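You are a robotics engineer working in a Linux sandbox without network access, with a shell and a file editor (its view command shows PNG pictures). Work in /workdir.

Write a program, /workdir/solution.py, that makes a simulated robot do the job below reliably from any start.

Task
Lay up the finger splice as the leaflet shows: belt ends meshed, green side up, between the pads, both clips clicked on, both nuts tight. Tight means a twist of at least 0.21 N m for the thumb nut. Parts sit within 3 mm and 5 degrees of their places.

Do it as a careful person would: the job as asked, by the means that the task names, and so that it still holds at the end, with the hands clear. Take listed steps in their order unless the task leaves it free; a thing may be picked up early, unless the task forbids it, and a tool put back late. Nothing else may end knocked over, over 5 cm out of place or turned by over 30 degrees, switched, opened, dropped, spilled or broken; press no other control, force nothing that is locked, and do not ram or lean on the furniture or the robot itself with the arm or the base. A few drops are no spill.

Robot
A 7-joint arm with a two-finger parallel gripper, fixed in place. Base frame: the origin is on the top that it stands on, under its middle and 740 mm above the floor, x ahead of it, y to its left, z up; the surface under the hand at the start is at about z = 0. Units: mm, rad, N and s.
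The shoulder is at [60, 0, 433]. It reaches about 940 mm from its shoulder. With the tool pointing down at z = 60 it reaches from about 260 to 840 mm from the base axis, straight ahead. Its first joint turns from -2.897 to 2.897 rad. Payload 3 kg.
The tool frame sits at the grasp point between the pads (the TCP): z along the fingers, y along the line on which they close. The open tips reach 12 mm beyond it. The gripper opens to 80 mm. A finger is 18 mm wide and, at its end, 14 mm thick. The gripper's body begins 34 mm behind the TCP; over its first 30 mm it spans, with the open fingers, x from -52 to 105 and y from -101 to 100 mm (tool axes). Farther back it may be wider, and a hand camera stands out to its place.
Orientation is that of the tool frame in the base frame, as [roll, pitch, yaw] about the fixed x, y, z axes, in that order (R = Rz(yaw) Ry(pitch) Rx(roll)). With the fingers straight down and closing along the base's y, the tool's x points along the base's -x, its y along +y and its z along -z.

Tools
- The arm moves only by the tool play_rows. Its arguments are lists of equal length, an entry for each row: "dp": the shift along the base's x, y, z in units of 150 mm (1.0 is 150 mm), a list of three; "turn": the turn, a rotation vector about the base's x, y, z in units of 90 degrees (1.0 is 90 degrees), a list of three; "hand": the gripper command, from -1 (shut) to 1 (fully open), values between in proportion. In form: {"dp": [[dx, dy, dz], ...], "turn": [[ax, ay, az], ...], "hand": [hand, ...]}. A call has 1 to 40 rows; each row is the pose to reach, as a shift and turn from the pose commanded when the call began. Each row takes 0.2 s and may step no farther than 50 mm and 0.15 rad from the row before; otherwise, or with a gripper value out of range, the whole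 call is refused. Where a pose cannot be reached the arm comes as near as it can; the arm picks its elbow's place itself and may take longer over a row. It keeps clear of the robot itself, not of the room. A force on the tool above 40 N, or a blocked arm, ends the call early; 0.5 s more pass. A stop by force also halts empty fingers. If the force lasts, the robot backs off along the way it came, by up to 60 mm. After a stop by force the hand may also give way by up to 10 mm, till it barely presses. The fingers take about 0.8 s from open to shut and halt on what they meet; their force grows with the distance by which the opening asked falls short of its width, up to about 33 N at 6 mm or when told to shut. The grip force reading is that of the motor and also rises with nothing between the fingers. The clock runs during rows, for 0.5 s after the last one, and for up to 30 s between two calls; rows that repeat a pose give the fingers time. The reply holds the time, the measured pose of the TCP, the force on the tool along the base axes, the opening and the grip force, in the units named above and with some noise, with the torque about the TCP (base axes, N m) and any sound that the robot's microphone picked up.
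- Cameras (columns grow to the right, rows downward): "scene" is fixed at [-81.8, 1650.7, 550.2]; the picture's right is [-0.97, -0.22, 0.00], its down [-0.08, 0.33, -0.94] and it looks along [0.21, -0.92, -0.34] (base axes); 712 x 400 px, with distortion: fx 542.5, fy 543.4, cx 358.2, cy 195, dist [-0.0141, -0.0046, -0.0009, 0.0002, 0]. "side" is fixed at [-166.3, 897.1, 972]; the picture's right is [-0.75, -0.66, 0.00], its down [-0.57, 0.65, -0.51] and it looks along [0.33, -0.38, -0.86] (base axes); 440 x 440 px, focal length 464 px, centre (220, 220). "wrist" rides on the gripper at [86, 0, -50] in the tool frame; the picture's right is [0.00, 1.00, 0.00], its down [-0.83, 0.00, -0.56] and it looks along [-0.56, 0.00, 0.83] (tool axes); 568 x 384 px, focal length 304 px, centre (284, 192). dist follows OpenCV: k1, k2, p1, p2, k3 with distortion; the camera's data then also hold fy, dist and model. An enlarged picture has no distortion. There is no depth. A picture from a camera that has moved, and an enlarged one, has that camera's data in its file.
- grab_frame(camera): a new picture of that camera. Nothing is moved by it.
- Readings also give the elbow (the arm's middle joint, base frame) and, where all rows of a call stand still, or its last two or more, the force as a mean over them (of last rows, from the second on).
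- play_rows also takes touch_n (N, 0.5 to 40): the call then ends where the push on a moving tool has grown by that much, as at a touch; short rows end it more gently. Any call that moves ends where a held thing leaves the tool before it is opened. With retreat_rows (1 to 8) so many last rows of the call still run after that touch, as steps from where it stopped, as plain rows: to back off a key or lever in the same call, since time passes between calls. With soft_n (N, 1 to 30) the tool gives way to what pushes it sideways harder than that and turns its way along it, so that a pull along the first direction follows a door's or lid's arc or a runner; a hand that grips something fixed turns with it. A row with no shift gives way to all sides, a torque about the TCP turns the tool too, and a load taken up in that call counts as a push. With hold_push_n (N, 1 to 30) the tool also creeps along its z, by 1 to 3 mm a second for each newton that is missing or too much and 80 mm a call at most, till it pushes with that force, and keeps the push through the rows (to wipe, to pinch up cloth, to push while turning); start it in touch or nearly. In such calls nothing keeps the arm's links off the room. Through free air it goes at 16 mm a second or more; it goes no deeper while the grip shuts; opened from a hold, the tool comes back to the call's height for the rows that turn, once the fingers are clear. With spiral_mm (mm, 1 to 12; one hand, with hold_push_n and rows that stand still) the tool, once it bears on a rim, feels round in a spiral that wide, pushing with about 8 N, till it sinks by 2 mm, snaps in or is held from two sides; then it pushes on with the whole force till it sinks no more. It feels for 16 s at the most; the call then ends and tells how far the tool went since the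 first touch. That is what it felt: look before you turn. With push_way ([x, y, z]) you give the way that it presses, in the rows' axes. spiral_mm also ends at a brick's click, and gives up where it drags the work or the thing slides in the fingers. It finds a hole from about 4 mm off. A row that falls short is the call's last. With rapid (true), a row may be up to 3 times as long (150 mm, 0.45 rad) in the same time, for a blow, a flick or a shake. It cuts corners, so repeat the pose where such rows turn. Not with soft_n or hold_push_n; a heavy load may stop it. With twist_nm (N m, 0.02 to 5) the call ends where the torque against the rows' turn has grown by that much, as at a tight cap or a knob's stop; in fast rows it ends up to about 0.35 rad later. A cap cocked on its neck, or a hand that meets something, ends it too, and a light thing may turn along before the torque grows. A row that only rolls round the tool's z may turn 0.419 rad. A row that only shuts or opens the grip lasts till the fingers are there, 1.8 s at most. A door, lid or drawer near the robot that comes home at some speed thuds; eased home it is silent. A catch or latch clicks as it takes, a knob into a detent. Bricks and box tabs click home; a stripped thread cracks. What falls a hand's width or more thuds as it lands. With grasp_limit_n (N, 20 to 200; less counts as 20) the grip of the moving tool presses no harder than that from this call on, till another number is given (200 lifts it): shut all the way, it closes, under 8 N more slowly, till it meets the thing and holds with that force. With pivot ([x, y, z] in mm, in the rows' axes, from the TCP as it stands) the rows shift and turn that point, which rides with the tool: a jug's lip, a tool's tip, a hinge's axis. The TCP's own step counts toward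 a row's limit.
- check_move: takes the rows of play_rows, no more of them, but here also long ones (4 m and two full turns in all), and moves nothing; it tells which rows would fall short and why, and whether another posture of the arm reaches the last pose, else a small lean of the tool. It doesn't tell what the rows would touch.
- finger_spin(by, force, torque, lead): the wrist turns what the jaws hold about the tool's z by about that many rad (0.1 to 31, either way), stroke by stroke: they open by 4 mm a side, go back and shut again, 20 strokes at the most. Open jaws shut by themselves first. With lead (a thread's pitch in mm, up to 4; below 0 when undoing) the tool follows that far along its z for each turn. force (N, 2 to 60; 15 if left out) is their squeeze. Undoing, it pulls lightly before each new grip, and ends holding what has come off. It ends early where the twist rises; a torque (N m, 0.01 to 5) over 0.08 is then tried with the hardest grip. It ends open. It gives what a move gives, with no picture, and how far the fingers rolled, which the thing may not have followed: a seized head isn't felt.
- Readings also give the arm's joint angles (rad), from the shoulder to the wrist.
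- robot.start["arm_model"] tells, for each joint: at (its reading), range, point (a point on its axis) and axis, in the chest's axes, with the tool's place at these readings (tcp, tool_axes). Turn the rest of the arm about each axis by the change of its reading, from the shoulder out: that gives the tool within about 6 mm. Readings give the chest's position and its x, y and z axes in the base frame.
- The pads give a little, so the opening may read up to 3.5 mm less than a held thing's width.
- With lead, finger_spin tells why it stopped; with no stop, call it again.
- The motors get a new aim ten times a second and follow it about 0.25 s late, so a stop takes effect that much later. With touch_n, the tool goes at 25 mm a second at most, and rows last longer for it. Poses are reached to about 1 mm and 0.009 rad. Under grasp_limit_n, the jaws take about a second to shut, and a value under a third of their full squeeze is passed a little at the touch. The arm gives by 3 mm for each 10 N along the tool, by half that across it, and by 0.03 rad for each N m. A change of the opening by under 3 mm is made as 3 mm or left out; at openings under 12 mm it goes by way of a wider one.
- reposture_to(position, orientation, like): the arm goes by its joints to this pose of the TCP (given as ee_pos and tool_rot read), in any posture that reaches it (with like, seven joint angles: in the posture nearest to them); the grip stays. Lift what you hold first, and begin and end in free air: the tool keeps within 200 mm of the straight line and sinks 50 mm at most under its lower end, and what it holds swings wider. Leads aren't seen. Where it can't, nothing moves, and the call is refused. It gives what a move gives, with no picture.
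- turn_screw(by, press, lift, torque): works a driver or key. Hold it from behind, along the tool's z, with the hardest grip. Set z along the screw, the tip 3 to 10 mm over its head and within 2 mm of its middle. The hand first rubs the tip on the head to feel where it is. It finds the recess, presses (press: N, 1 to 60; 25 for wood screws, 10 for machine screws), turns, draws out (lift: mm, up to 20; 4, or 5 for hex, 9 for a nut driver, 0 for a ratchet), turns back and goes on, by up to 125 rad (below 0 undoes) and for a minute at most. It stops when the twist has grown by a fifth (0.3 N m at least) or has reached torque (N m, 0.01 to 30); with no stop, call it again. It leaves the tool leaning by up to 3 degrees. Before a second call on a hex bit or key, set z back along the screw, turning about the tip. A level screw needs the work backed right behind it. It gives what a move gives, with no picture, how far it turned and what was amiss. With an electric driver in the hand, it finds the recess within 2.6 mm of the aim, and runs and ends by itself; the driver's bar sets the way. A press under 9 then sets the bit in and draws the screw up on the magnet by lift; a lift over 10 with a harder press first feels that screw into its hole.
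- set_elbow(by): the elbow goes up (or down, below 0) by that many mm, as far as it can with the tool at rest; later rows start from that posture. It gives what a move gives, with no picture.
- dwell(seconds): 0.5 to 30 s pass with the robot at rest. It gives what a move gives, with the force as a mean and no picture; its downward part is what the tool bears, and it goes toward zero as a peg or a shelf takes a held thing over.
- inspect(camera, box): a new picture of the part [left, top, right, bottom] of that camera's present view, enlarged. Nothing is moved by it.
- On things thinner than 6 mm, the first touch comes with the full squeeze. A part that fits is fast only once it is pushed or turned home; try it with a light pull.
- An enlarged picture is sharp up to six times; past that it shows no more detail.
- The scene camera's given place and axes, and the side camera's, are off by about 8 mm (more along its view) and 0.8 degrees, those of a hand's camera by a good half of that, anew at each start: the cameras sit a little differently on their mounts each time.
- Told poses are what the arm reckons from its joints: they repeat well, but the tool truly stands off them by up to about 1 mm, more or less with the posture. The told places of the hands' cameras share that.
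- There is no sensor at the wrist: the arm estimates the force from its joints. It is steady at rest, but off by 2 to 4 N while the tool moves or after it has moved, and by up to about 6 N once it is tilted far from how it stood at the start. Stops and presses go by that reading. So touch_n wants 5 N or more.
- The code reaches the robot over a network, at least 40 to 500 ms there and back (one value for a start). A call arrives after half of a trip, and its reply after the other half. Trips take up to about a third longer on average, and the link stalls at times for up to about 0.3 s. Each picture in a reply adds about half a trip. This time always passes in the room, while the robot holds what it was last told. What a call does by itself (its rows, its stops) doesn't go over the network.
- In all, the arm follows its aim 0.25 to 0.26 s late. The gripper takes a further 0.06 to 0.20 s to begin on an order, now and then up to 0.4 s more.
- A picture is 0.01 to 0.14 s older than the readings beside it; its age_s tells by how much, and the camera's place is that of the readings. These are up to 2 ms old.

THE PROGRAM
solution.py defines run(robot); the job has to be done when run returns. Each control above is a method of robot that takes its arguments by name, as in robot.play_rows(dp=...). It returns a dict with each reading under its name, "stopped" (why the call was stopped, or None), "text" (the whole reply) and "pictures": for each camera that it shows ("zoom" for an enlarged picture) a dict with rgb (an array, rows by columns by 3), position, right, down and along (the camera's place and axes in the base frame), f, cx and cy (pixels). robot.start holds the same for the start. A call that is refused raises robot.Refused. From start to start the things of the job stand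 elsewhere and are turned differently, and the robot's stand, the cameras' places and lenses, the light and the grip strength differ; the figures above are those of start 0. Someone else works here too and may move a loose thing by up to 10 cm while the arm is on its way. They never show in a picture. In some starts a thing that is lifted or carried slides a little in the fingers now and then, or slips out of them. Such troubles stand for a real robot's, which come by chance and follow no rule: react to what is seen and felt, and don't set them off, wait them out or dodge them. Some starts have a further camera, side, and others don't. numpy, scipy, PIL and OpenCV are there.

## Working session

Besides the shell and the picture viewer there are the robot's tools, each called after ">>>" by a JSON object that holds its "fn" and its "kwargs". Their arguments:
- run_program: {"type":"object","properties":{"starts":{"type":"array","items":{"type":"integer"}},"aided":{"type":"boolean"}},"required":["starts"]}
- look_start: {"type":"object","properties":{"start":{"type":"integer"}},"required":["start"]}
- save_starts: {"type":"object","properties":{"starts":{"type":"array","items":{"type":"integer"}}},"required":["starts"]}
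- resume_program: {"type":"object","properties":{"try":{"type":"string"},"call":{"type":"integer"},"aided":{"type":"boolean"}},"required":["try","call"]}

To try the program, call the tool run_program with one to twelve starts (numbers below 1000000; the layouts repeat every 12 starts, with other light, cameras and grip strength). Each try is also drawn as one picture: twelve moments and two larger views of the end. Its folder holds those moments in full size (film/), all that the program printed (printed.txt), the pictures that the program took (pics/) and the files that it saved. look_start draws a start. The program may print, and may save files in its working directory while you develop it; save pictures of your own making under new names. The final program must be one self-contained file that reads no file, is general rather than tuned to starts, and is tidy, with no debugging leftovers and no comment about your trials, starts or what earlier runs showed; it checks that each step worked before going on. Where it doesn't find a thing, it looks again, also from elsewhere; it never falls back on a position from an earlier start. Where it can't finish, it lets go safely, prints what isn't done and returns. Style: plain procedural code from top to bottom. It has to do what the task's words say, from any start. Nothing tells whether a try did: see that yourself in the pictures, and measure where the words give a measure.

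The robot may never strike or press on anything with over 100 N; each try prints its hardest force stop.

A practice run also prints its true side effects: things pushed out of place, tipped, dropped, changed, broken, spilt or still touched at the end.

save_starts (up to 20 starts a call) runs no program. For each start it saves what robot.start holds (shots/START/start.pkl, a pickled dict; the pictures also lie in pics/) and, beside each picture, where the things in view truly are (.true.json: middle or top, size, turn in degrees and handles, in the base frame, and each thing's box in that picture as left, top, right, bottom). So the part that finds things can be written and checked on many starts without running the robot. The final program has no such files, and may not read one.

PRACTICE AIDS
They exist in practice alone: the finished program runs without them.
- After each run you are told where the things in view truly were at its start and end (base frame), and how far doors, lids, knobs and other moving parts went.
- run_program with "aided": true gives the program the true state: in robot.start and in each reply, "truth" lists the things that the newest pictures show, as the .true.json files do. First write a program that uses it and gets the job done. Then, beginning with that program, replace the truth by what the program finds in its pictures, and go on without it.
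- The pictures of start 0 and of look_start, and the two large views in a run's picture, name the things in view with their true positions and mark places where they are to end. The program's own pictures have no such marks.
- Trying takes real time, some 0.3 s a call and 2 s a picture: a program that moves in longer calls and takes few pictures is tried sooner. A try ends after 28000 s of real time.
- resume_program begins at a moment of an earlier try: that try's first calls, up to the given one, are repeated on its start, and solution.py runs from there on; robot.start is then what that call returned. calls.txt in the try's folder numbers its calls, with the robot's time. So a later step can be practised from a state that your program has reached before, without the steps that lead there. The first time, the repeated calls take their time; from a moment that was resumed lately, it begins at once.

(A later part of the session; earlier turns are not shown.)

```bash
cd /workdir; ls; wc -l src/*; cat src/e_plan.py
```

```text
dev
pics
runs
shots
solution.py
src
start0
  193 src/a_geometry.py
  451 src/b_vision.py
  238 src/c_arm.py
  112 src/d_survey.py
  201 src/e_plan.py
  426 src/f_job.py
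 1621 total
# ---------------------------------------------------------------- choosing a grasp

# Where the fingers may take a part: the point between the pads, the part's axis along which they close,
# the width there, and a cost. Grips that cost 10 or more only serve to move a part, not to lay it in.
GRIPS = {
    'pad': [*(((0, y, 0), 0, 56, abs(y) / 5) for y in (0, -9, 9)),
            *(((x, 0, 0), 1, 40, 10 + abs(x) / 10) for x in (0, -16, 16))],
    'belt': [*(((x, 0, 0), 1, 40, abs(x + 6) / 20) for x in (-6, 9, 23, -25)),
             *(((x, 0, 0), 1, 40, 12) for x in (38, -62)),
             *(((x, y, 0), 2, 5, 12) for x in (-6, 30, -50) for y in (0, -12, 12))],
    'clip': [((0, 0, 9.5), 1, 34, 0), ((0, 0, 11.5), 1, 34, 1), ((0, 0, 13.5), 1, 34, 12),
             ((0, 0, -4), 1, 72, 13), ((0, 0, 7.5), 0, 18, 10),
             *(((0, y, 0), 2, 29, 10 + abs(y) / 10) for y in (0, -9, 9)),
             *(((0, y, -4), 2, 9, 13) for y in (-29, 29)),
             *(((0, y, -4), 0, 17.4, 13) for y in (-29, 29))],
    'plate': [*(((0, y, 0), 0, 50, abs(y) / 8) for y in (0, -18, 18)),
              *(((0, y, 0), 0, 50, 12) for y in (-40, 40))],
    'nut': [((0, 0, 3), 1, 29.5, 0), ((0, 0, 7), 1, 29.5, 11)],
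}
# The turns that leave a part looking the same.
SYMMETRIES = {
    'pad': [turn(x=x, z=z) for x in (0, 180) for z in (0, 180)],
    'belt': [turn()],
    'clip': [turn(z=z) for z in (0, 180)],
    'plate': [turn(x=x, z=z) for x in (0, 180) for z in (0, 180)],
    'nut': [turn(z=z) for z in range(0, 360, 30)],
}
# How far the finger tips stay above a part's underside, and the most the hand may lean when it lays the part in.
TIP_HEIGHT = {'pad': 4.5, 'belt': -3.5, 'clip': 2.0, 'plate': 2.5, 'nut': 3.5}
LEAN = {'pad': 12, 'belt': 22, 'clip': 12, 'plate': 12, 'nut': 3}
# The turn that rights a fallen part; a flat one is only turned past its tipping point, and settles when let go.
RIGHTING_TURN = {'pad': 55, 'belt': 120, 'clip': 90, 'plate': 55, 'nut': 90}
PITCHES = (0, 5, 10, 15, 20, 25, 30, 33, -5, -10, -20, -30, -38, -45, -52, -55)
STAND_OFF = 95.0


def lean(pose):
    """By how many degrees the pose's z is off the vertical."""
    return np.degrees(np.arccos(min(1.0, abs(pose[2, 2]))))


def grasps(kind, pose, twist=None):
    """All ways to take a part as it lies, as dicts.

    With a twist they are rough ones: the fingers close level, and so many degrees askew to the part's sides.
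    """
    rough = twist is not None
    pose = levelled(kind, pose) if rough else pose
    upright = np.abs(pose[2, :3]).argmax()
    down = -pose[:3, upright] * np.sign(pose[2, upright])
    depths = carry(pose, SHAPES[kind]['corners']) @ down
    tip_heights = [max(TIP_HEIGHT[kind], (1.2 if kind == 'belt' else 2.0) - underside(kind, pose))]
    tip_heights += [min(tip_heights[0] + 5, np.ptp(depths) - 3.6)] if underside(kind, pose) > 3 else []
    spins = SYMMETRIES[kind] if kind == 'nut' else (turn(), -turn())
    result = []
    for (point, axis, width, cost), spin, tip_height in itertools.product(GRIPS[kind], spins, tip_heights):
        closing = turn(z=twist or 0) @ pose[:3, :3] @ spin[:, axis]
        for pitch in PITCHES if abs(closing @ down) < 0.3 else ():
            across = np.cross(closing, down) / norm(np.cross(closing, down))
            axes = np.c_[across, closing, np.cross(across, closing)] @ turn(y=-pitch)
            place = carry(pose, point) - 4.5 * axes[:, 2]
            tips = carry(frame(place, axes), [(-9, 0, 12), (9, 0, 12)])
            tool = frame(place - down * max(0, (tips @ down).max() - depths.max() + tip_height), axes)
            effort = abs(pitch) / 12 + rough + abs(twist or 0) / 5 + tip_height - tip_heights[0] + strain(tool)
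            result.append(dict(tool=tool, pose=pose, width=width, twist=twist, rough=rough, final=cost < 10,
                               cost=cost + effort))
    return result


def way_out(tool):
    """The poses by which a gripped part is lifted off and drawn back along the fingers."""
    return [raised(tool, 8), raised(backed(tool, min(STAND_OFF, 50 / abs(tool[2, 2]))), 8)]


def roomy_opening(grasp, own, things, spares=(22, 14, 8, 5)):
    """The widest of a few openings with which the hand can come down on its own part, shut and leave; or None."""
    tightest = round(grasp['width'] * (0.6 if grasp['rough'] else 1))
    tools = [backed(grasp['tool'], back) for back in (0, 15, 40, STAND_OFF)] + way_out(grasp['tool'])
    for spare in (40, 30, 20) if grasp['rough'] else spares:
        opening = min(80, round(grasp['width']) + spare)
        if gap((hand_shape(opening - 3 if grasp['rough'] else round(grasp['width']) + 3), grasp['tool']), own) < 0.3:
            break
        if all(is_clear((hand_shape(opening), tool), things, min(1.5, spare / 8)) for tool in tools):
            if all(is_clear((hand_shape(less), grasp['tool']), things, -0.5) for less in range(tightest, opening, 24)):
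                return opening if wrist_is_clear(wrist_poses(grasp['tool'])[:1], things) else None
    return None


def seated_tools(cell, kind, seat, held, width, margin):
    """The tool poses that put a part, held so, in its seat without the hand meeting anything; easiest first."""
    tools = [cell['jig'] @ seat @ frame(axes=symmetry) @ inv(held) for symmetry in SYMMETRIES[kind]]
    tools = sorted((tool for tool in tools if tool[2, 2] < 0 and lean(tool) < LEAN[kind] and strain(tool) < np.inf),
                   key=lambda tool: strain(tool) + wind_up(tool) / 200)
    hand = hand_shape(round(width) + 2)
    return (tool for tool in tools if is_clear((hand, tool), fixtures(cell), margin))


def is_bare(cell, place):
    """Whether the pictures show bare bench around this place."""
    ring = place + lathe(0, 0, [(20, 0), (45, 0), (70, 0)], 12)
    for view in cell['views']:
        pixels = project(view, ring)
        if in_picture(view, pixels).all():
            colours = sample(view['rgb'], pixels[None])[0] / cell['white']
            if np.mean((colours.min(1) > 0.55) & (np.ptp(colours, axis=1) < 0.12)) > 0.95:
                return True
    return False


def spare_places(cell):
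    """Places on the bench beside the jig where a part can be set down and taken anew."""
    places = [carry(cell['jig'], (x, y, 0)) * (1, 1, 0) for y in (185, 145, -150) for x in (20, 90, -50, 160, -120)]
    return [place for place in places if 370 < norm(place[:2] - SHOULDER[:2]) < 700 and is_bare(cell, place)]


def resting_tools(cell, part, held, width, axes):
    """Tool poses that set a held part down on a spare place, turned so but for its yaw; easiest first.

    Where the hand would meet the bench first, the part may be let go a little above it.
    """
    kind = part['kind']
    things = surroundings(cell, part)
    resting = [frame((0, 0, -underside(kind, frame(axes=axes))), turn(z=yaw) @ axes) for yaw in range(0, 360, 30)]
    hand = hand_shape(min(80, round(width) + 14))
    drop = max(0, 1.1 - carry(resting[0] @ inv(held), hand['corners'])[:, 2].min())
    for place in cell['spare'] if drop < (1.5 if kind == 'clip' else 9) else ():
        poses = [raised(frame(place), drop) @ pose for pose in resting]
        for pose in sorted(poses, key=lambda pose: wind_up(pose @ inv(held)))[:8]:
            tool = pose @ inv(held)
            if strain(tool) < 1 and is_clear((SHAPES[kind], raised(pose, 2)), things, 28):
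                hand_is_clear = all(is_clear((hand, backed(tool, back)), things, 8) for back in (0, 35, 70))
                if hand_is_clear and wrist_is_clear(wrist_poses(tool), things):
                    yield tool


def ways_to_rest(kind, pose, tool):
    """How a part taken with this tool pose may be set on the bench: its axes turned to right it, and as it lies."""
    if kind == 'belt' and abs(pose[:3, 2] @ tool[:3, 1]) > 0.5:
        # Taken by its faces as it stood on its edge, it only needs a lean to fall green side up.
        return [turn(x=np.copysign(65, pose[2, 1]))], []
    axes = levelled(kind, pose)[:3, :3]
    closing = axes @ pose[:3, :3].T @ tool[:3, 1] * (1, 1, 0)
    uprightness = abs if kind in ('pad', 'plate') else float
    swing = closing / norm(closing) * np.radians(RIGHTING_TURN[kind])
    turned = [Rotation.from_rotvec(way * swing).as_matrix() @ axes for way in (1, -1)]
    return [way for way in turned if uprightness(way[2, 2]) > uprightness(axes[2, 2]) + 0.7], [axes]


def useful_grasps(cell, part, seat, aims):
    """Grasps with room for the hand that serve these aims: to 'seat' the part, to 'right' it or to 'move' it nearer."""
    kind, pose = part['kind'], part['pose']
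    options = grasps(kind, pose)
    for aim in aims:
        if aim == 'move':
            options += [grasp for twist in (0, -15, 15, -30, 30) for grasp in grasps(kind, pose, twist)]
        options = [grasp for grasp in options if grasp['cost'] < np.inf]
        for grasp in sorted(options, key=lambda grasp: grasp['cost'] + 10 * (grasp['final'] and aim != 'seat')):
            held = inv(grasp['tool']) @ grasp['pose']
            if aim == 'seat':
                goals = seated_tools(cell, kind, seat, held, grasp['width'], 0.3) if grasp['final'] else ()
            else:
                ways = ways_to_rest(kind, grasp['pose'], grasp['tool'])[aim == 'move']
                goals = (tool for axes in ways for tool in resting_tools(cell, part, held, grasp['width'], axes))
            if 'opening' not in grasp and any(True for _ in goals):
                grasp['opening'] = roomy_opening(grasp, (SHAPES[kind], pose), surroundings(cell, part))
                if grasp['opening']:
                    yield dict(grasp, final=aim == 'seat')


def next_effort(cell, kind, pose, seat):
    """About how hard it would be to go on with a part that lay so."""
    options = useful_grasps(cell, dict(kind=kind, pose=pose), seat, ('seat', 'right'))
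    return next((round(grasp['cost']) + 30 * (not grasp['final']) for grasp in options), np.inf)


def choose_grasp(cell, part, seat, tried):
    """The best useful grasp that is in reach and has not failed before, or None."""
    for grasp in itertools.islice(useful_grasps(cell, part, seat, ('seat', 'right', 'move')), 60):
        tool = grasp['tool']
        if all(apart(tool, other) > 4 for other in tried) and in_reach(cell, backed(tool, STAND_OFF), backed(tool, -4)):
            return grasp
    return None


def ways_to_slide(cell, part):
    """Pairs of tool poses between which the shut fingers, pressing on a part, slide it to where it can be grasped."""
    kind, pose, things = part['kind'], part['pose'], surroundings(cell, part)
    top = np.r_[pose[:2, 3], carry(pose, SHAPES[kind]['corners'])[:, 2].max()]
    presses = [backed(frame(top, heading(yaw, pitch)), 12) for yaw in range(0, 360, 30) for pitch in (0, -25, 25)]
    presses.sort(key=lambda tool: strain(tool) + lean(tool) / 10)
    gaps = [min(0.5, gap((SHAPES[kind], raised(pose, 2.5)), thing)) for thing in things]
    for length, way in itertools.product((25, 50, 80), range(0, 360, 30)):
        shifts = [frame(turn(z=way) @ (far, 0, 0)) for far in range(length, 0, -10)]
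        if all(gap((SHAPES[kind], raised(shift @ pose, 2.5)), thing) >= least
               for thing, least in zip(things, gaps) for shift in shifts):
            later = sorted(grasps(kind, shifts[1] @ pose), key=lambda grasp: grasp['cost'])[:10]
            if any(roomy_opening(grasp, (SHAPES[kind], grasp['pose']), things, (14,))
                   for grasp in later if grasp['cost'] < np.inf):
                clear = (tool for tool in presses
                         if all(is_clear((hand_shape(0), shift @ tool), things, 4) for shift in shifts))
                yield from ((tool, shifts[0] @ tool) for tool in itertools.islice(clear, 3))
```

```bash
cd /workdir; cat src/f_job.py
```

```text
# ---------------------------------------------------------------- keeping track of the parts

def forget(cell, part):
    cell['loose'] = [other for other in cell['loose'] if other is not part]


def same_way(kind, pose, like):
    """Of the poses that look the same, the one that is turned most like this other one."""
    if kind == 'nut':
        return pose @ frame(axes=turn(z=bearing(inv(pose) @ like[:, 0])))
    poses = [pose @ frame(axes=symmetry) for symmetry in SYMMETRIES[kind]]
    return min(poses, key=lambda same: norm(offset(same, like)[3:]))


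def search(cell, kind):
    """Looks for a loose part of this kind from high up, from one place after another."""
    middle = polar(cell['jig'])[1]
    rise(cell)
    for azimuth, radius, pitch in ((0, 270, -17), (-45, 270, -17), (22, 400, -12), (-22, 400, -12), (45, 270, -17),
                                   (-90, 270, -22), (90, 270, -22), (0, 330, -35), (-55, 330, -35)):
        if list_parts(cell, kind, [high_view(cell, np.clip(middle + azimuth, -105, 105), radius, pitch)]):
            return
    raise RuntimeError(f'no {kind} was found')


def find_near(cell, kind, place, seat):
    """Looks from two sides for a part that lies anyhow near this place. Gives the part, or None."""
    tidy_arm(cell)
    set_opening(cell, 0)
    target = np.r_[place[:2], 25]
    guesses = [raised(cell['jig'] @ seat, height) for height in (0, 7, 16, 25)]
    for away, pitch, yaw in itertools.product((270, 380), (-18, 5), (0, 90, 180, -90)):
        middle = aimed_at(cell, target, bearing(target - SHOULDER) + yaw, pitch, away)
        tools = [middle @ frame((0, side, 0)) for side in (-90, 90)]
        if all(strain(tool) < 2 and is_clear((hand_shape(0), tool), fixtures(cell), 15) for tool in tools):
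            views = [look(cell) for tool in tools if travel(cell, tool)]
            if len(views) < 2:
                continue
            pose = spot_anyhow(cell, views, kind, guesses)
            if pose is None and kind == 'belt':
                pose = spot_anyhow(cell, views, 'upturned belt', [])
            if pose is not None:
                return dict(kind=kind, pose=same_way(kind, pose, frame(axes=turn(y=90))), views=views)
            if away > 300:
                break
    return None


def look_again(cell, part):
    """Finds the part anew from close by. Tells whether it is in sight; if so, its pose is brought up to date."""
    kind, view = part['kind'], look(cell)
    if 'views' in part:
        others = surroundings(cell, part)
        pose, _ = fit_anyhow(kind, part['pose'], part['views'] + [view], others)
        if fit(SHAPES[kind], pose, [view], (0.5, 0.5, 0.5, 0.01, 0.01, 0.01), (2, 2), others)[1] > 0.45:
            part['pose'] = same_way(kind, pose, part['pose'])
            return True
        if is_on_jig(cell, part):
            return False
        del part['views']
    found = [pose for _, pose in spot_parts(cell, view, kind, [part['pose']]) if spacing(pose, part['pose']) < 140]
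    found.sort(key=lambda pose: spacing(pose, part['pose']))
    others = [other for other in cell['loose'] if other['kind'] == kind and other is not part]
    if not found or any(spacing(found[0], other['pose']) < 20 for other in others):
        return False
    for other, pose in zip(others, found[1:]):
        other['pose'] = pose
    part['pose'] = same_way(kind, found[0], part['pose'])
    return True


def is_on_jig(cell, part):
    return gap((SHAPES[part['kind']], part['pose']), (JIG, cell['jig'])) < 30 and part['pose'][2, 3] > 18


def off_seat(cell, part, seat):
    """How far a part is beside its seat, and how far it stands above it at the most."""
    kind, goal = part['kind'], cell['jig'] @ seat
    pose = same_way(kind, part['pose'], goal)
    errors = carry(pose, SHAPES[kind]['corners']) - carry(goal, SHAPES[kind]['corners'])
    beside = norm(errors[:, :2].mean(0)) if kind == 'nut' else norm(errors[:, :2], axis=1).max()
    return beside, np.abs(errors[:, 2]).max()


# ---------------------------------------------------------------- taking a part

def slide_free(cell, part):
    """Presses lightly on a part that is hemmed in, and slides it out."""
    set_opening(cell, 0)
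    for start, end in itertools.islice(ways_to_slide(cell, part), 20):
        if in_reach(cell, raised(start, 60), end) and travel(cell, raised(start, 60)):
            move(cell, [raised(start, 12)], 16)
            if not move(cell, [raised(start, -12)], 2.5, touch_n=7):
                sunk = cell['aim'][2, 3] - start[2, 3] - 2.5
                move(cell, [raised(start, sunk)], 2.5)
                move(cell, [raised(end, sunk)], 5, touch_n=16)
                part['pose'] = frame(end[:3, 3] - start[:3, 3]) @ part['pose']
            move(cell, [raised(cell['aim'], 60)], 12)
            return


def approach(cell, part, seat, tried):
    """Brings the open hand in front of the part, and follows it if it lies otherwise than thought. Gives the grasp."""
    tidy_arm(cell)
    for attempt in range(5):
        set_opening(cell, 80)
        grasp = choose_grasp(cell, part, seat, tried)
        if grasp is None:
            if tidy_arm(cell):
                continue
            if 'views' in part:
                slide_free(cell, part)
            return None
        if not travel(cell, backed(grasp['tool'], STAND_OFF)):
            tried.append(grasp['tool'])
            continue
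        if not look_again(cell, part):
            return None
        anew = min(grasps(part['kind'], part['pose'], grasp['twist']), default=None,
                   key=lambda other: apart(other['tool'], grasp['tool']))
        if anew and anew['width'] == grasp['width'] and apart(anew['tool'], grasp['tool']) < 3 + attempt:
            return dict(grasp, tool=anew['tool'], pose=anew['pose'])
    return None


def grip(cell, part, grasp):
    """Closes in on the part and grips it. Tells whether it is between the fingers."""
    tool = grasp['tool']
    set_opening(cell, grasp['opening'])
    if move(cell, [backed(tool, 60), backed(tool, 24)], 20):
        move(cell, [tool], 4, touch_n=10)
    if apart(cell['tool'], tool) < 2.5:
        work_fingers(cell, 0)
        least, most = (EMPTY, grasp['opening'] - 4) if grasp['rough'] else (grasp['width'] - 5, grasp['width'] + 3)
        # A hand that was pushed aside has caught something that is fixed.
        if least < cell['opening'] < most and spacing(cell['tool'], tool) < 5:
            cell['held'] = dict(kind=part['kind'], pose=inv(cell['tool']) @ grasp['pose'], width=grasp['width'],
                                origin=tool)
            forget(cell, part)
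            return True
        work_fingers(cell, grasp['opening'])
    move(cell, [backed(cell['aim'], 70)], 15)
    return False


def check_hold(cell, view):
    """Measures how the part sits between the fingers. Tells whether it was seen there."""
    held, tool = cell['held'], view['tool']
    model = SQUEEZED_PAD[held['width']] if held['kind'] == 'pad' else SHAPES[held['kind']]
    best, best_support = fit(model, tool @ held['pose'], [view], (1, 1, 0.15, 0.005, 0.003, 0.02), (6, 4, 2, 2),
                             axes=tool[:3, :3])
    # It counts as having slid only where that fits clearly better.
    best_support += 0.1
    for sink, swing in ((0, 0), (4, 0), (-3, 0), (8, 0), (0, 15), (0, -15), (4, 15), (4, -15), (3, 35), (3, -35)):
        slipped = raised(tool @ frame(axes=turn(y=swing)) @ held['pose'], -sink)
        pose, support = fit(model, slipped, [view], (3, 1, 2, 0.02, 0.1, 0.02), (9, 6, 4, 2, 2), axes=tool[:3, :3])
        if support > best_support:
            best, best_support = pose, support
        if best_support > 0.85:
            break
    if best_support > 0.65:
        held['pose'] = inv(tool) @ best
    return best_support > 0.65


def let_go(cell, opening):
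    """Opens the fingers so far and backs away from the part."""
    cell['held'] = None
    work_fingers(cell, opening)
    move(cell, [backed(cell['aim'], 25), backed(cell['aim'], 70)], 12)


def first_in_reach(cell, tools, height):
    """The first of these tool poses that can be reached from so far above, if need be in another posture; or None."""
    for _ in range(2):
        for tool in tools:
            if in_reach(cell, raised(tool, height), tool):
                return tool
        if not (tools and tidy_arm(cell)):
            break
    return None


def set_down(cell, seat):
    """Sets the held part down so that it can be taken anew.

    It goes to a spare place, right side up if the grasp allows, or else back to where it was taken from.
    """
    held = cell['held']
    kind = held['kind']
    part = dict(kind=kind, pose=cell['tool'] @ held['pose'])
    tools = []
    for axes in itertools.chain(*ways_to_rest(kind, part['pose'], cell['tool'])):
        options = list(itertools.islice(resting_tools(cell, part, held['pose'], held['width'], axes), 12))
        options.sort(key=lambda tool: next_effort(cell, kind, levelled(kind, tool @ held['pose']), seat))
        tools += options[:5]
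    tool = first_in_reach(cell, tools + [held['origin']], 45)
    if tool is None or not travel(cell, raised(tool, 45)):
        raise RuntimeError(f'there is no place to set the {kind} down')
    if move(cell, [raised(tool, 15)], 15):
        depth = 15 if tool is held['origin'] else underside(kind, cell['aim'] @ held['pose'])
        floor = carry(cell['aim'], hand_shape(round(held['width']))['corners'])[:, 2].min()
        move(cell, [raised(cell['aim'], -min(depth, floor - 0.5))], 2.5, touch_n=7)
    cell['loose'].insert(0, dict(kind=kind, pose=levelled(kind, cell['tool'] @ held['pose'])))
    let_go(cell, cell['opening'] + 16)


# ---------------------------------------------------------------- laying a part in

# How high above its seat a part hovers, clear of the guides and pins that it has to pass.
HOVER = {'pad': 25.0, 'belt': 22.0, 'clip': 13.0, 'plate': 30.0, 'nut': 18.0}
# How high above its seat a part may stop and yet be in: a clip has still to be pressed home, a nut to be run down.
PLAY = {'pad': 1.2, 'belt': 1.2, 'clip': 10.5, 'plate': 1.2, 'nut': 11.0}
THREAD_PITCH = 1.25


def local_jig(cell, view, others):
    """The jig's pose as this view shows it, which takes up the arm's own small errors here."""
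    pose, support = fit(JIG, cell['jig'], [view], (1, 1, 1, 0.002, 0.002, 0.002), (4, 3, 2, 2), cell['laid'] + others)
    return pose if support > 0.4 else cell['jig']


def line_up(cell, seat, tool):
    """Brings the held part over its seat, seeing it and the jig in one picture. Gives the tool pose that seats it."""
    held = cell['held']
    kind = held['kind']
    goal = same_way(kind, cell['jig'] @ seat, tool @ held['pose'])
    seat = inv(cell['jig']) @ goal
    if not travel(cell, raised(tool, max(HOVER[kind], 80 - underside(kind, goal)))):
        return None
    for _ in range(4):
        if not move(cell, [raised(tool, HOVER[kind])], 5, touch_n=12):
            return None
        view = look(cell)
        if not check_hold(cell, view):
            return None
        jig = local_jig(cell, view, [(SHAPES[kind], view['tool'] @ held['pose'])])
        before, tool = tool, jig @ seat @ inv(held['pose'])
        if apart(tool, before) < 2.5:
            return tool
        if next(seated_tools(cell, kind, seat, held['pose'], held['width'], -1.5), None) is None:
            return None
    return None


def lower(cell, tool, hover):
    """Lowers the held part gently till it touches. Gives how high above its seat it stopped."""
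    move(cell, [raised(tool, hover), raised(tool, -1.0)], 2.0, touch_n=10)
    return cell['tool'][2, 3] - tool[2, 3]


def lay_in(cell, seat):
    """Lowers the held part into its seat. Gives how high above the seat it rests, or None if it won't go in."""
    held = cell['held']
    kind = held['kind']
    for aside in (0, 0.5, -0.5):
        options = seated_tools(cell, kind, seat, held['pose'], held['width'], -1.5)
        tool = first_in_reach(cell, list(itertools.islice(options, 3)), 55)
        tool = None if tool is None else line_up(cell, seat, tool)
        if tool is None:
            break
        height = lower(cell, frame(aside * cell['jig'][:3, 1]) @ tool, HOVER[kind])
        if height < PLAY[kind]:
            return height
        move(cell, [raised(tool, HOVER[kind])], 6)
    move(cell, [raised(cell['aim'], max(0, 80 - underside(kind, cell['aim'] @ held['pose'])))], 15)
    return None


def push(cell, force, **options):
    """Presses along the fingers with this force for a moment. Gives the reply's text."""
    reply = note(cell, cell['robot'].play_rows(**as_rows(cell, [cell['aim']] * 10), hold_push_n=force, **options))
    cell['aim'] = cell['tool']
    return reply['text']


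def press_clip(cell, height):
    """Pushes the clip down onto its pins, feeling for them if it stands on their tops. Tells whether it snapped on."""
    heard = cell['reply']['text'] + (push(cell, 15, spiral_mm=2) if height > 5 else '')
    for force in (15, 29):
        if 'snap' not in heard and 'click' not in heard:
            heard += push(cell, force)
    return 'snap' in heard or 'click' in heard


def resists_twist(cell):
    """Turns the nut on with the hardest grip. Tells whether that took more twist than the job asks for."""
    start = cell['aim']
    work_fingers(cell, 0)
    move(cell, [start @ frame(axes=turn(z=angle)) for angle in range(3, 25, 3)], twist_nm=0.25)
    resisted = 'torque grew' in str(cell['reply']['stopped'])
    move(cell, [start @ frame(axes=turn(z=angle)) for angle in (28, 32, 36, 40)])
    work_fingers(cell, 45)
    move(cell, [start])
    return resisted


def run_nut_down(cell, height):
    """Spins the nut down its stud from this height and tightens it. Tells whether it came tight."""
    cell['held'], seated, wrist = None, raised(cell['tool'], -height), cell['reply']['joint angles'][6]
    to_go = 2 * np.pi * height / THREAD_PITCH
    for _ in range(8):
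        reply = note(cell, cell['robot'].finger_spin(by=min(25, to_go + 5), force=20, torque=0.3, lead=THREAD_PITCH))
        cell['aim'] = cell['tool']
        to_go = max(0, to_go - reply.get('fingers rolled', 0))
        work_fingers(cell, 45)
        # The strokes leave the wrist anywhere in its range, and the hand creeps up on a nut that is tight.
        roll = np.degrees(wrist - reply['joint angles'][6])
        way_back = [cell['aim'] @ frame(axes=turn(z=roll * share)) for share in (1 / 3, 2 / 3)]
        move(cell, way_back + [raised(seated, to_go * THREAD_PITCH / (2 * np.pi))])
        if (to_go == 0 or reply['stopped']) and resists_twist(cell) and resists_twist(cell):
            return True
    return False


def is_seated(cell, kind, seat):
    """Whether one picture shows the part level in its seat."""
    model = SHAPES[kind]
    target = carry(cell['jig'] @ seat, (45 * (kind == 'belt'), 0, 0))
    tool = aimed_at(cell, target, bearing(-cell['aim'][:, 0]), 0, 185)
    if strain(tool) < 3 and is_clear((hand_shape(round(cell['opening'])), tool), fixtures(cell), 8):
        move(cell, [tool], 25)
    view = look(cell)
    goal = local_jig(cell, view, [(model, cell['jig'] @ seat)]) @ seat
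    level, level_support = fit(model, goal, [view], (2, 2, 0.05, 0.001, 0.001, 0.03), (5, 3, 2, 2), fixtures(cell))
    askew, askew_support = fit(model, goal, [view], (3, 3, 3, 0.1, 0.1, 0.05), (9, 6, 4, 3, 2), fixtures(cell))
    level_beside, _ = off_seat(cell, dict(kind=kind, pose=level), seat)
    beside, height = off_seat(cell, dict(kind=kind, pose=askew), seat)
    if height > 4.5 and askew_support > level_support + 0.1:
        return False
    return level_support > 0.55 and level_beside < 2.5 or askew_support > 0.75 and beside < 2.5


def take_home(cell, part, grasp, seat):
    """Takes the gripped part to its seat, makes it fast there and lets go. Tells whether it is fast.

    Where the grasp doesn't serve for that, or the part won't go in, it is set down for another grasp, which gives None.
    """
    kind = part['kind']
    beside, height = off_seat(cell, part, seat)
    if not (kind in ('clip', 'nut') and grasp['final'] and beside < 2.5 and height < PLAY[kind]):
        move(cell, way_out(grasp['tool']), 12)
        height = lay_in(cell, seat) if grasp['final'] and check_hold(cell, look(cell)) else None
    if height is None:
        set_down(cell, seat)
        return None
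    fast = press_clip(cell, height) if kind == 'clip' else run_nut_down(cell, height) if kind == 'nut' else True
    let_go(cell, grasp['width'] + (6 if kind == 'pad' else 12))
    return fast


def fit_part(cell, kind, seat):
    """Fetches a part of this kind and fits it. Whenever that goes amiss, it finds the part anew and starts over."""
    tried = []
    for _ in range(16):
        if not any(part['kind'] == kind for part in cell['loose']):
            search(cell, kind)
        part = next(part for part in cell['loose'] if part['kind'] == kind)
        grasp = approach(cell, part, seat, tried)
        fast, place = kind not in ('clip', 'nut'), part['pose'][:3, 3]
        if grasp is not None and grip(cell, part, grasp):
            try:
                made_fast = take_home(cell, part, grasp, seat)
                if made_fast is None:
                    continue
                if made_fast and is_seated(cell, kind, seat):
                    return
                fast, place = fast or made_fast, (cell['jig'] @ seat)[:3, 3]
            except Slipped as slip:
                print(f'The {kind} slipped out of the fingers; looking for it.')
                place = slip.args[0]
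        else:
            tried = [] if grasp is None else tried + [grasp['tool']]
            forget(cell, part)
        part = find_near(cell, kind, place, seat)
        if part is not None:
            if fast and max(off_seat(cell, part, seat)) < 2.5:
                return
            cell['loose'].insert(len(cell['loose']) if grasp is None and not is_on_jig(cell, part) else 0, part)
    raise RuntimeError(f'the {kind} would not go in')


# ---------------------------------------------------------------- the job

# The leaflet's steps: a name, the kind of part, and its seat in the jig's frame.
STEPS = [
    ('lower pad', 'pad', frame((0, 0, 21))),
    ('left belt end', 'belt', frame((66, 0, 28.5), turn(z=180))),
    ('right belt end', 'belt', frame((-66, 0, 28.5))),
    ('right clip', 'clip', frame((-122, 0, 45.5))),
    ('left clip', 'clip', frame((122, 0, 45.5))),
    ('upper pad', 'pad', frame((0, 0, 36))),
    ('pressure plate', 'plate', frame((0, 0, 47))),
    ('back nut', 'nut', frame((0, -48, 62))),
    ('front nut', 'nut', frame((0, 48, 62))),
]


def withdraw(cell):
    """Lowers whatever is still held till it touches, lets go of it, and lifts the hand clear."""
    if cell['held']:
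        held, cell['held'] = cell['held'], None
        move(cell, [raised(cell['aim'], -underside(held['kind'], cell['aim'] @ held['pose']))], 5, touch_n=7)
        work_fingers(cell, 80)
    move(cell, [backed(cell['aim'], 40), raised(backed(cell['aim'], 40), 60)], 20)


def run(robot):
    cell = dict(robot=robot, hand=1.0, held=None, loose=[], laid=[], tall=[(STAND, np.eye(4))],
                wanted=[kind for _, kind, _ in STEPS])
    note(cell, robot.start)
    picture = robot.start['pictures']['wrist']
    cell['aim'] = cell['tool']
    camera = frame(picture['position'], np.c_[picture['right'], picture['down'], picture['along']])
    cell['mount'] = inv(cell['tool']) @ camera
    try:
        survey(cell)
        cell['spare'] = spare_places(cell)
        for _, kind, seat in STEPS:
            fit_part(cell, kind, seat)
            cell['laid'].append((SHAPES[kind], cell['jig'] @ seat))
            cell['wanted'].remove(kind)
        print('The splice is laid up.')
    except (RuntimeError, robot.Refused) as trouble:
        print(f'Stopped: {trouble}. Not done:', ', '.join(name for name, _, _ in STEPS[len(cell['laid']):]))
    withdraw(cell)
```

```bash
cd /workdir; cat src/a_geometry.py; cat dev/dbg.py; cat dev/craft.py; cat dev/mk.sh; diff -r dev/src_058 src
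```

```text
"""Lay up a finger splice in its jig: pad, two belt ends, two clips, pad, plate and two nuts.

Lengths are in mm and poses are 4 x 4 matrices. Every thing is modelled as a few convex solids,
which serve both to find it in the wrist camera's pictures and to keep the hand clear of it.
What is known about the work cell is kept in one dict, `cell`.
"""
import functools
import itertools

import cv2
import numpy as np
from numpy.linalg import inv, norm
from scipy.ndimage import map_coordinates
from scipy.optimize import least_squares
from scipy.spatial import ConvexHull
from scipy.spatial.transform import Rotation


# ---------------------------------------------------------------- poses

def turn(x=0.0, y=0.0, z=0.0):
    """Rotation by so many degrees about the fixed x, y and z axes, in that order."""
    return Rotation.from_euler('xyz', [x, y, z], degrees=True).as_matrix()


def frame(place=(0, 0, 0), axes=np.eye(3)):
    pose = np.eye(4)
    pose[:3, :3], pose[:3, 3] = axes, place
    return pose


def carry(pose, points):
    """Points given in the pose's own frame, as they lie outside it."""
    return np.asarray(points, float) @ pose[:3, :3].T + pose[:3, 3]


def nudge(pose, step):
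    """The pose shifted by step[:3] and turned about its own origin by the rotation vector step[3:]."""
    return frame(pose[:3, 3] + step[:3], Rotation.from_rotvec(step[3:]).as_matrix() @ pose[:3, :3])


def offset(pose, origin):
    """The step that nudges origin into pose."""
    return np.r_[pose[:3, 3] - origin[:3, 3], Rotation.from_matrix(pose[:3, :3] @ origin[:3, :3].T).as_rotvec()]


def apart(one, other):
    """How much two poses differ, with a degree counted about as a mm."""
    return norm(offset(one, other) * (1, 1, 1, 60, 60, 60))


def spacing(one, other):
    """How far apart two poses are, seen from above."""
    return norm(one[:2, 3] - other[:2, 3])


def raised(pose, height):
    return frame((0, 0, height)) @ pose


def bearing(vector):
    return np.degrees(np.arctan2(vector[1], vector[0]))


def wrap(degrees):
    return (degrees + 180) % 360 - 180


# ---------------------------------------------------------------- solids

def slab(x0, x1, y0, y1, z0, z1, chamfer=0.0):
    """A box; like every solid, it is given by its corners."""
    corners = np.array(list(itertools.product((x0, x1), (y0, y1), (z0, z1))), float)
    if not chamfer:
        return corners
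    inward = np.sign(corners.mean(0) - corners) * chamfer
    return np.concatenate([corners + inward * keep for keep in 1 - np.eye(3)])


def lathe(x, y, profile, sides=16):
    """An upright round solid, from a profile of (radius, height)."""
    angles = np.arange(sides) * 2 * np.pi / sides
    return np.array([(x + r * np.cos(a), y + r * np.sin(a), z) for r, z in profile for a in angles])


def extrude(axis, low, high, section):
    return np.array([np.insert(np.array(point, float), axis, end) for end in (low, high) for point in section])


def mirrored(solids, axis):
    return solids + [solid * np.where(np.arange(3) == axis, -1, 1) for solid in solids]


def face_planes(solid):
    planes = []
    for plane in ConvexHull(solid).equations:
        if not any(np.abs(plane - other).max() < 1e-4 for other in planes):
            planes.append(plane)
    return np.array(planes)


def distance(faces, points):
    """A lower bound of each point's distance from the solids with these faces; negative inside."""
    return np.min([(points @ planes[:, :3].T + planes[:, 3]).max(1) for planes in faces], axis=0)


def shape(solids, step, holes=()):
    """A model: its solids, their faces, and points along the edges with the two faces that meet there.

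    A hole is (x, y, z, radius, facing) and adds a circle on a level face.
    """
    faces = [face_planes(solid) for solid in solids]
    rows = []
    for solid, planes in zip(solids, faces):
        on = np.abs(solid @ planes[:, :3].T + planes[:, 3]) < 1e-4
        for i, j in zip(*np.nonzero(np.triu(on.T.astype(int) @ on, 1) >= 2)):
            first, last = solid[on[:, i] & on[:, j]][[0, -1]]
            length = norm(last - first)
            count = max(1, int(length / step))
            rows += [(first + (last - first) * (k + 0.5) / count, (last - first) / length, planes[i, :3], planes[j, :3])
                     for k in range(count)]
    rows = np.array(rows)
    point, _, one, other = rows.transpose(1, 0, 2)
    covered = np.minimum(distance(faces, point + 0.05 * (one - other)), distance(faces, point + 0.05 * (other - one)))
    rows = rows[(covered > 0) | (distance(faces, point + 0.05 * (one + other)) < 0)]
    for x, y, z, radius, facing in holes:
        rim = [((x + radius * c, y + radius * s, z), (-s, c, 0), (0, 0, facing), (0, 0, 0))
               for c, s in ((np.cos(a), np.sin(a)) for a in np.arange(20) * np.pi / 10)]
        rows = np.r_[rows, rim]
    corners = np.concatenate(solids)
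    return dict(solids=solids, faces=faces, corners=corners, points=rows[:, 0], tangents=rows[:, 1],
                normals=rows[:, 2:], middle=(corners.min(0) + corners.max(0)) / 2,
                radius=norm(corners.max(0) - corners.min(0)) / 2)


# ---------------------------------------------------------------- the things of the job

def jig_solids():
    """The jig about the middle of its foot, with x along the belt."""
    wall = [(20.5, 16), (29.5, 16), (29.5, 37), (22.5, 37), (20.5, 34)]
    guide = [(20.5, 16), (32.5, 16), (32.5, 37), (22.5, 37), (20.5, 34)]
    end = mirrored([extrude(0, 106, 145, guide), lathe(122, 28, [(2.5, 37), (2.5, 43.2), (1.3, 45)], 8)], 1)
    end += [slab(145.5, 153, -32.5, 32.5, 16, 33, 1.2), slab(46, 145, -14, 14, 16, 26, 0.8),
            slab(28.5, 31.5, -20, 20, 16, 19)]
    side = [extrude(0, -28, 28, wall), lathe(0, 48, [(8, 16), (8, 39.5), (6.5, 41)]),
            lathe(0, 48, [(4, 41), (4, 64.9), (3, 66.4)])]
    return [slab(-175, 175, -66, 66, 0, 16, 2)] + mirrored(end, 0) + mirrored(side, 1)


def belt_solids():
    """A belt end with its three and a half fingers towards +x."""
    pitch = 40 / 3.5
    fingers = [[(47, y - pitch / 2), (47, y + pitch / 2), (79, y + 0.45), (79, y - 0.45)]
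               for y in 20 - pitch * np.array([0.5, 1.5, 2.5])]
    fingers.append([(47, -20), (47, pitch / 2 - 20), (79, -19.55), (79, -20)])
    return [slab(-79, 47, -20, 20, -2.5, 2.5)] + [extrude(2, -2.5, 2.5, outline) for outline in fingers]


@functools.lru_cache(None)
def hand_shape(opening):
    """The hand in the tool frame, with its fingers so far apart."""
    tip = slab(-9, 9, 0, 14, -5.5, 12)
    shank = np.r_[extrude(0, -9, 9, [(6, -5.5), (15, -5.5)]), extrude(0, -11, 11, [(14, -35), (33, -35)])]
    fingers = mirrored([solid + (0, opening / 2, 0) for solid in (tip, shank)], 1)
    body = extrude(1, -101, 101, [(-20, -34), (20, -34), (32, -75), (32, -100), (-32, -100), (-32, -75)])
    camera = extrude(1, -23, 23, [(96, -43), (106, -63), (89, -79), (30, -95), (30, -80), (76, -56)])
    wrist = [lathe(0, 0, [(46, -100), (46, -200)], 8), slab(-30, 30, -88, 0, -140, -105),
             lathe(0, 0, [(55, -150), (85, -175), (85, -250), (50, -265)], 8)]
    return shape(fingers + [body, camera, slab(-52, -30, -16, 16, -85, -47)] + wrist, 7)


JIG = shape(jig_solids(), 3)
JIG_FOOT = shape(jig_solids()[:1], 5)
LEAFLET = shape([extrude(0, -210, 210, [(92, 0), (-64, 265), (-96, 0)])], 10)
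STAND = shape([slab(-190, 147, -130, 215, 68, 103), lathe(40, 0, [(100, 100), (90, 500)], 8)], 15)
# The forearm's end, in the tool frame turned so that x points to the wrist's middle.
WRIST_MIDDLE = np.array([88.0, 0.0, -207.0])
WRIST = shape([lathe(0, 0, [(50, -45), (50, 100), (30, 128)], 8) @ turn(x=90) + WRIST_MIDDLE], 12)
SHAPES = {
    'pad': shape([slab(-28, 28, -20, 20, -5, 5, 1.5)], 1.5),
    'belt': shape(belt_solids(), 2),
    'upturned belt': shape(belt_solids(), 2),
    'clip': shape([slab(-8.6, 8.6, -18, 18, -14.5, -8.2, 1.1), slab(-8.8, 8.8, -35.7, 35.7, -8.2, 0.4),
                   slab(-9, 9, -17, 17, 0.4, 14.5, 2.2)], 1.5,
                  [(0, y, z, 3, up) for y in (-28, 28) for z, up in ((-8.2, -1), (0.4, 1))]),
    'plate': shape([slab(-24.8, 24.8, -61.8, 61.8, -5.85, 5.85)], 2,
                   [(0, y, 5.85 * up, 4.75, up) for y in (-48, 48) for up in (-1, 1)]),
    'nut': shape([lathe(0, 0, [(14.6, -4), (14.6, 8.9)], 24), lathe(0, 0, [(9.6, -9), (9.6, -4)], 24)], 2,
                 [(0, 0, 8.9 * up, 4.35, up) for up in (-1, 1)]),
}
# The soft pad as it looks in a grip across its length, and across its width.
SQUEEZED_PAD = {56: shape([slab(-26.8, 26.8, -20.2, 20.2, -5, 5, 1.5)], 1.5),
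                40: shape([slab(-28.2, 28.2, -18.8, 18.8, -5, 5, 1.5)], 1.5)}
import sys,glob,pickle,time; sys.path.insert(0,'/workdir/dev')
import core
from core import *
import cam
np.set_printoptions(precision=2,suppress=True,linewidth=200)
U=core.U=np.r_[1,1,1,57.3,57.3,57.3]
core.log=lambda *a:None
def pp(p): return None if p is None else f"{np.round(p[:3,3],1)}{np.round(Rotation.from_matrix(p[:3,:3]).as_euler('xyz',degrees=True),1)}"
def load(run):
    st,log,snaps=pickle.load(open(glob.glob(f'/workdir/runs/{run}*/log.pkl')[0],'rb'))
    return st,log,dict(snaps)
def snap(L,n):
    st,log,snaps=L
    c=pickle.loads(snaps[n]);M=dict(SHAPES,STAND=STAND,LEAFLET=LEAFLET)
    for k in('tall','laid'): c[k]=[(M[m],p) for m,p in c[k]]
    return c,make_view(c,log[n-1][2]['pictures']['wrist'])
def draw(v,things,k=1,box=None,others=()):
    im=cv2.resize(v['rgb'].astype(np.uint8),None,fx=k,fy=k,interpolation=cv2.INTER_CUBIC)
    for m,p in things:
        for u in project(v,visible_edges(m,p,v,others)[0])*k: im[int(u[1]):int(u[1])+1+(k>2),int(u[0]):int(u[0])+1+(k>2)]=(0,0,255) if m is not JIG else (255,0,255)
    if box: im=im[int(box[1]*k):int(box[3]*k),int(box[0]*k):int(box[2]*k)]
    return im
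def show(ims,n=2,scale=1): cam.montage(ims,'/workdir/pics/m.png',n,scale)
import sys; sys.path.insert(0,'/workdir/dev')
from dbg import *
import os
# craft.py RUN CALL KIND x y z rx ry rz : resume with that part first, one step only
run,n,kind=sys.argv[1],int(sys.argv[2]),sys.argv[3]; v=list(map(float,sys.argv[4:10]))
L=load(run); c=pickle.loads(L[2][n]); P=frame(v[:3],turn(*v[3:]))
c['loose']=[dict(kind=kind,pose=P)]+[p for p in c['loose'] if norm(p['pose'][:2,3]-P[:2,3])>15]; c['held']=None
pickle.dump(c,open('/workdir/dev/craft.pkl','wb'))
os.system('cd /workdir; dev/mk.sh tail.py')
t=open('/workdir/solution.py').read().replace('RESUME = None',"RESUME = '/workdir/dev/craft.pkl'").replace('QUICK = False','QUICK = True').replace("STEPS[len(cell['laid']):]\n    def","STEPS[len(cell['laid']):][:1]\n    def")
open('/workdir/solution.py','w').write(t)
#!/bin/bash
# builds core.py (clean) and solution.py (clean + optional debug tail)
cd /workdir
python3 - "$1" <<'P'
import sys,glob
t='\n\n'.join(open(f).read() for f in sorted(glob.glob('src/*.py')))
open('dev/core.py','w').write(t)
if sys.argv[1]: t+='\n\n'+open('dev/'+sys.argv[1]).read()
open('solution.py','w').write(t)
P
diff -r dev/src_058/e_plan.py src/e_plan.py
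76c76,77
<     """The widest of a few openings with which the hand can come down on its own part and leave again, or None."""
---
>     """The widest of a few openings with which the hand can come down on its own part, shut and leave; or None."""
>     tightest = round(grasp['width'] * (0.6 if grasp['rough'] else 1))
83c84,85
<             return opening if wrist_is_clear(wrist_poses(grasp['tool'])[:1], things) else None
---
>             if all(is_clear((hand_shape(less), grasp['tool']), things, -0.5) for less in range(tightest, opening, 24)):
>                 return opening if wrist_is_clear(wrist_poses(grasp['tool'])[:1], things) else None
diff -r dev/src_058/f_job.py src/f_job.py
135c135,136
<         if least < cell['opening'] < most:
---
>         # A hand that was pushed aside has caught something that is fixed.
>         if least < cell['opening'] < most and spacing(cell['tool'], tool) < 5:
```

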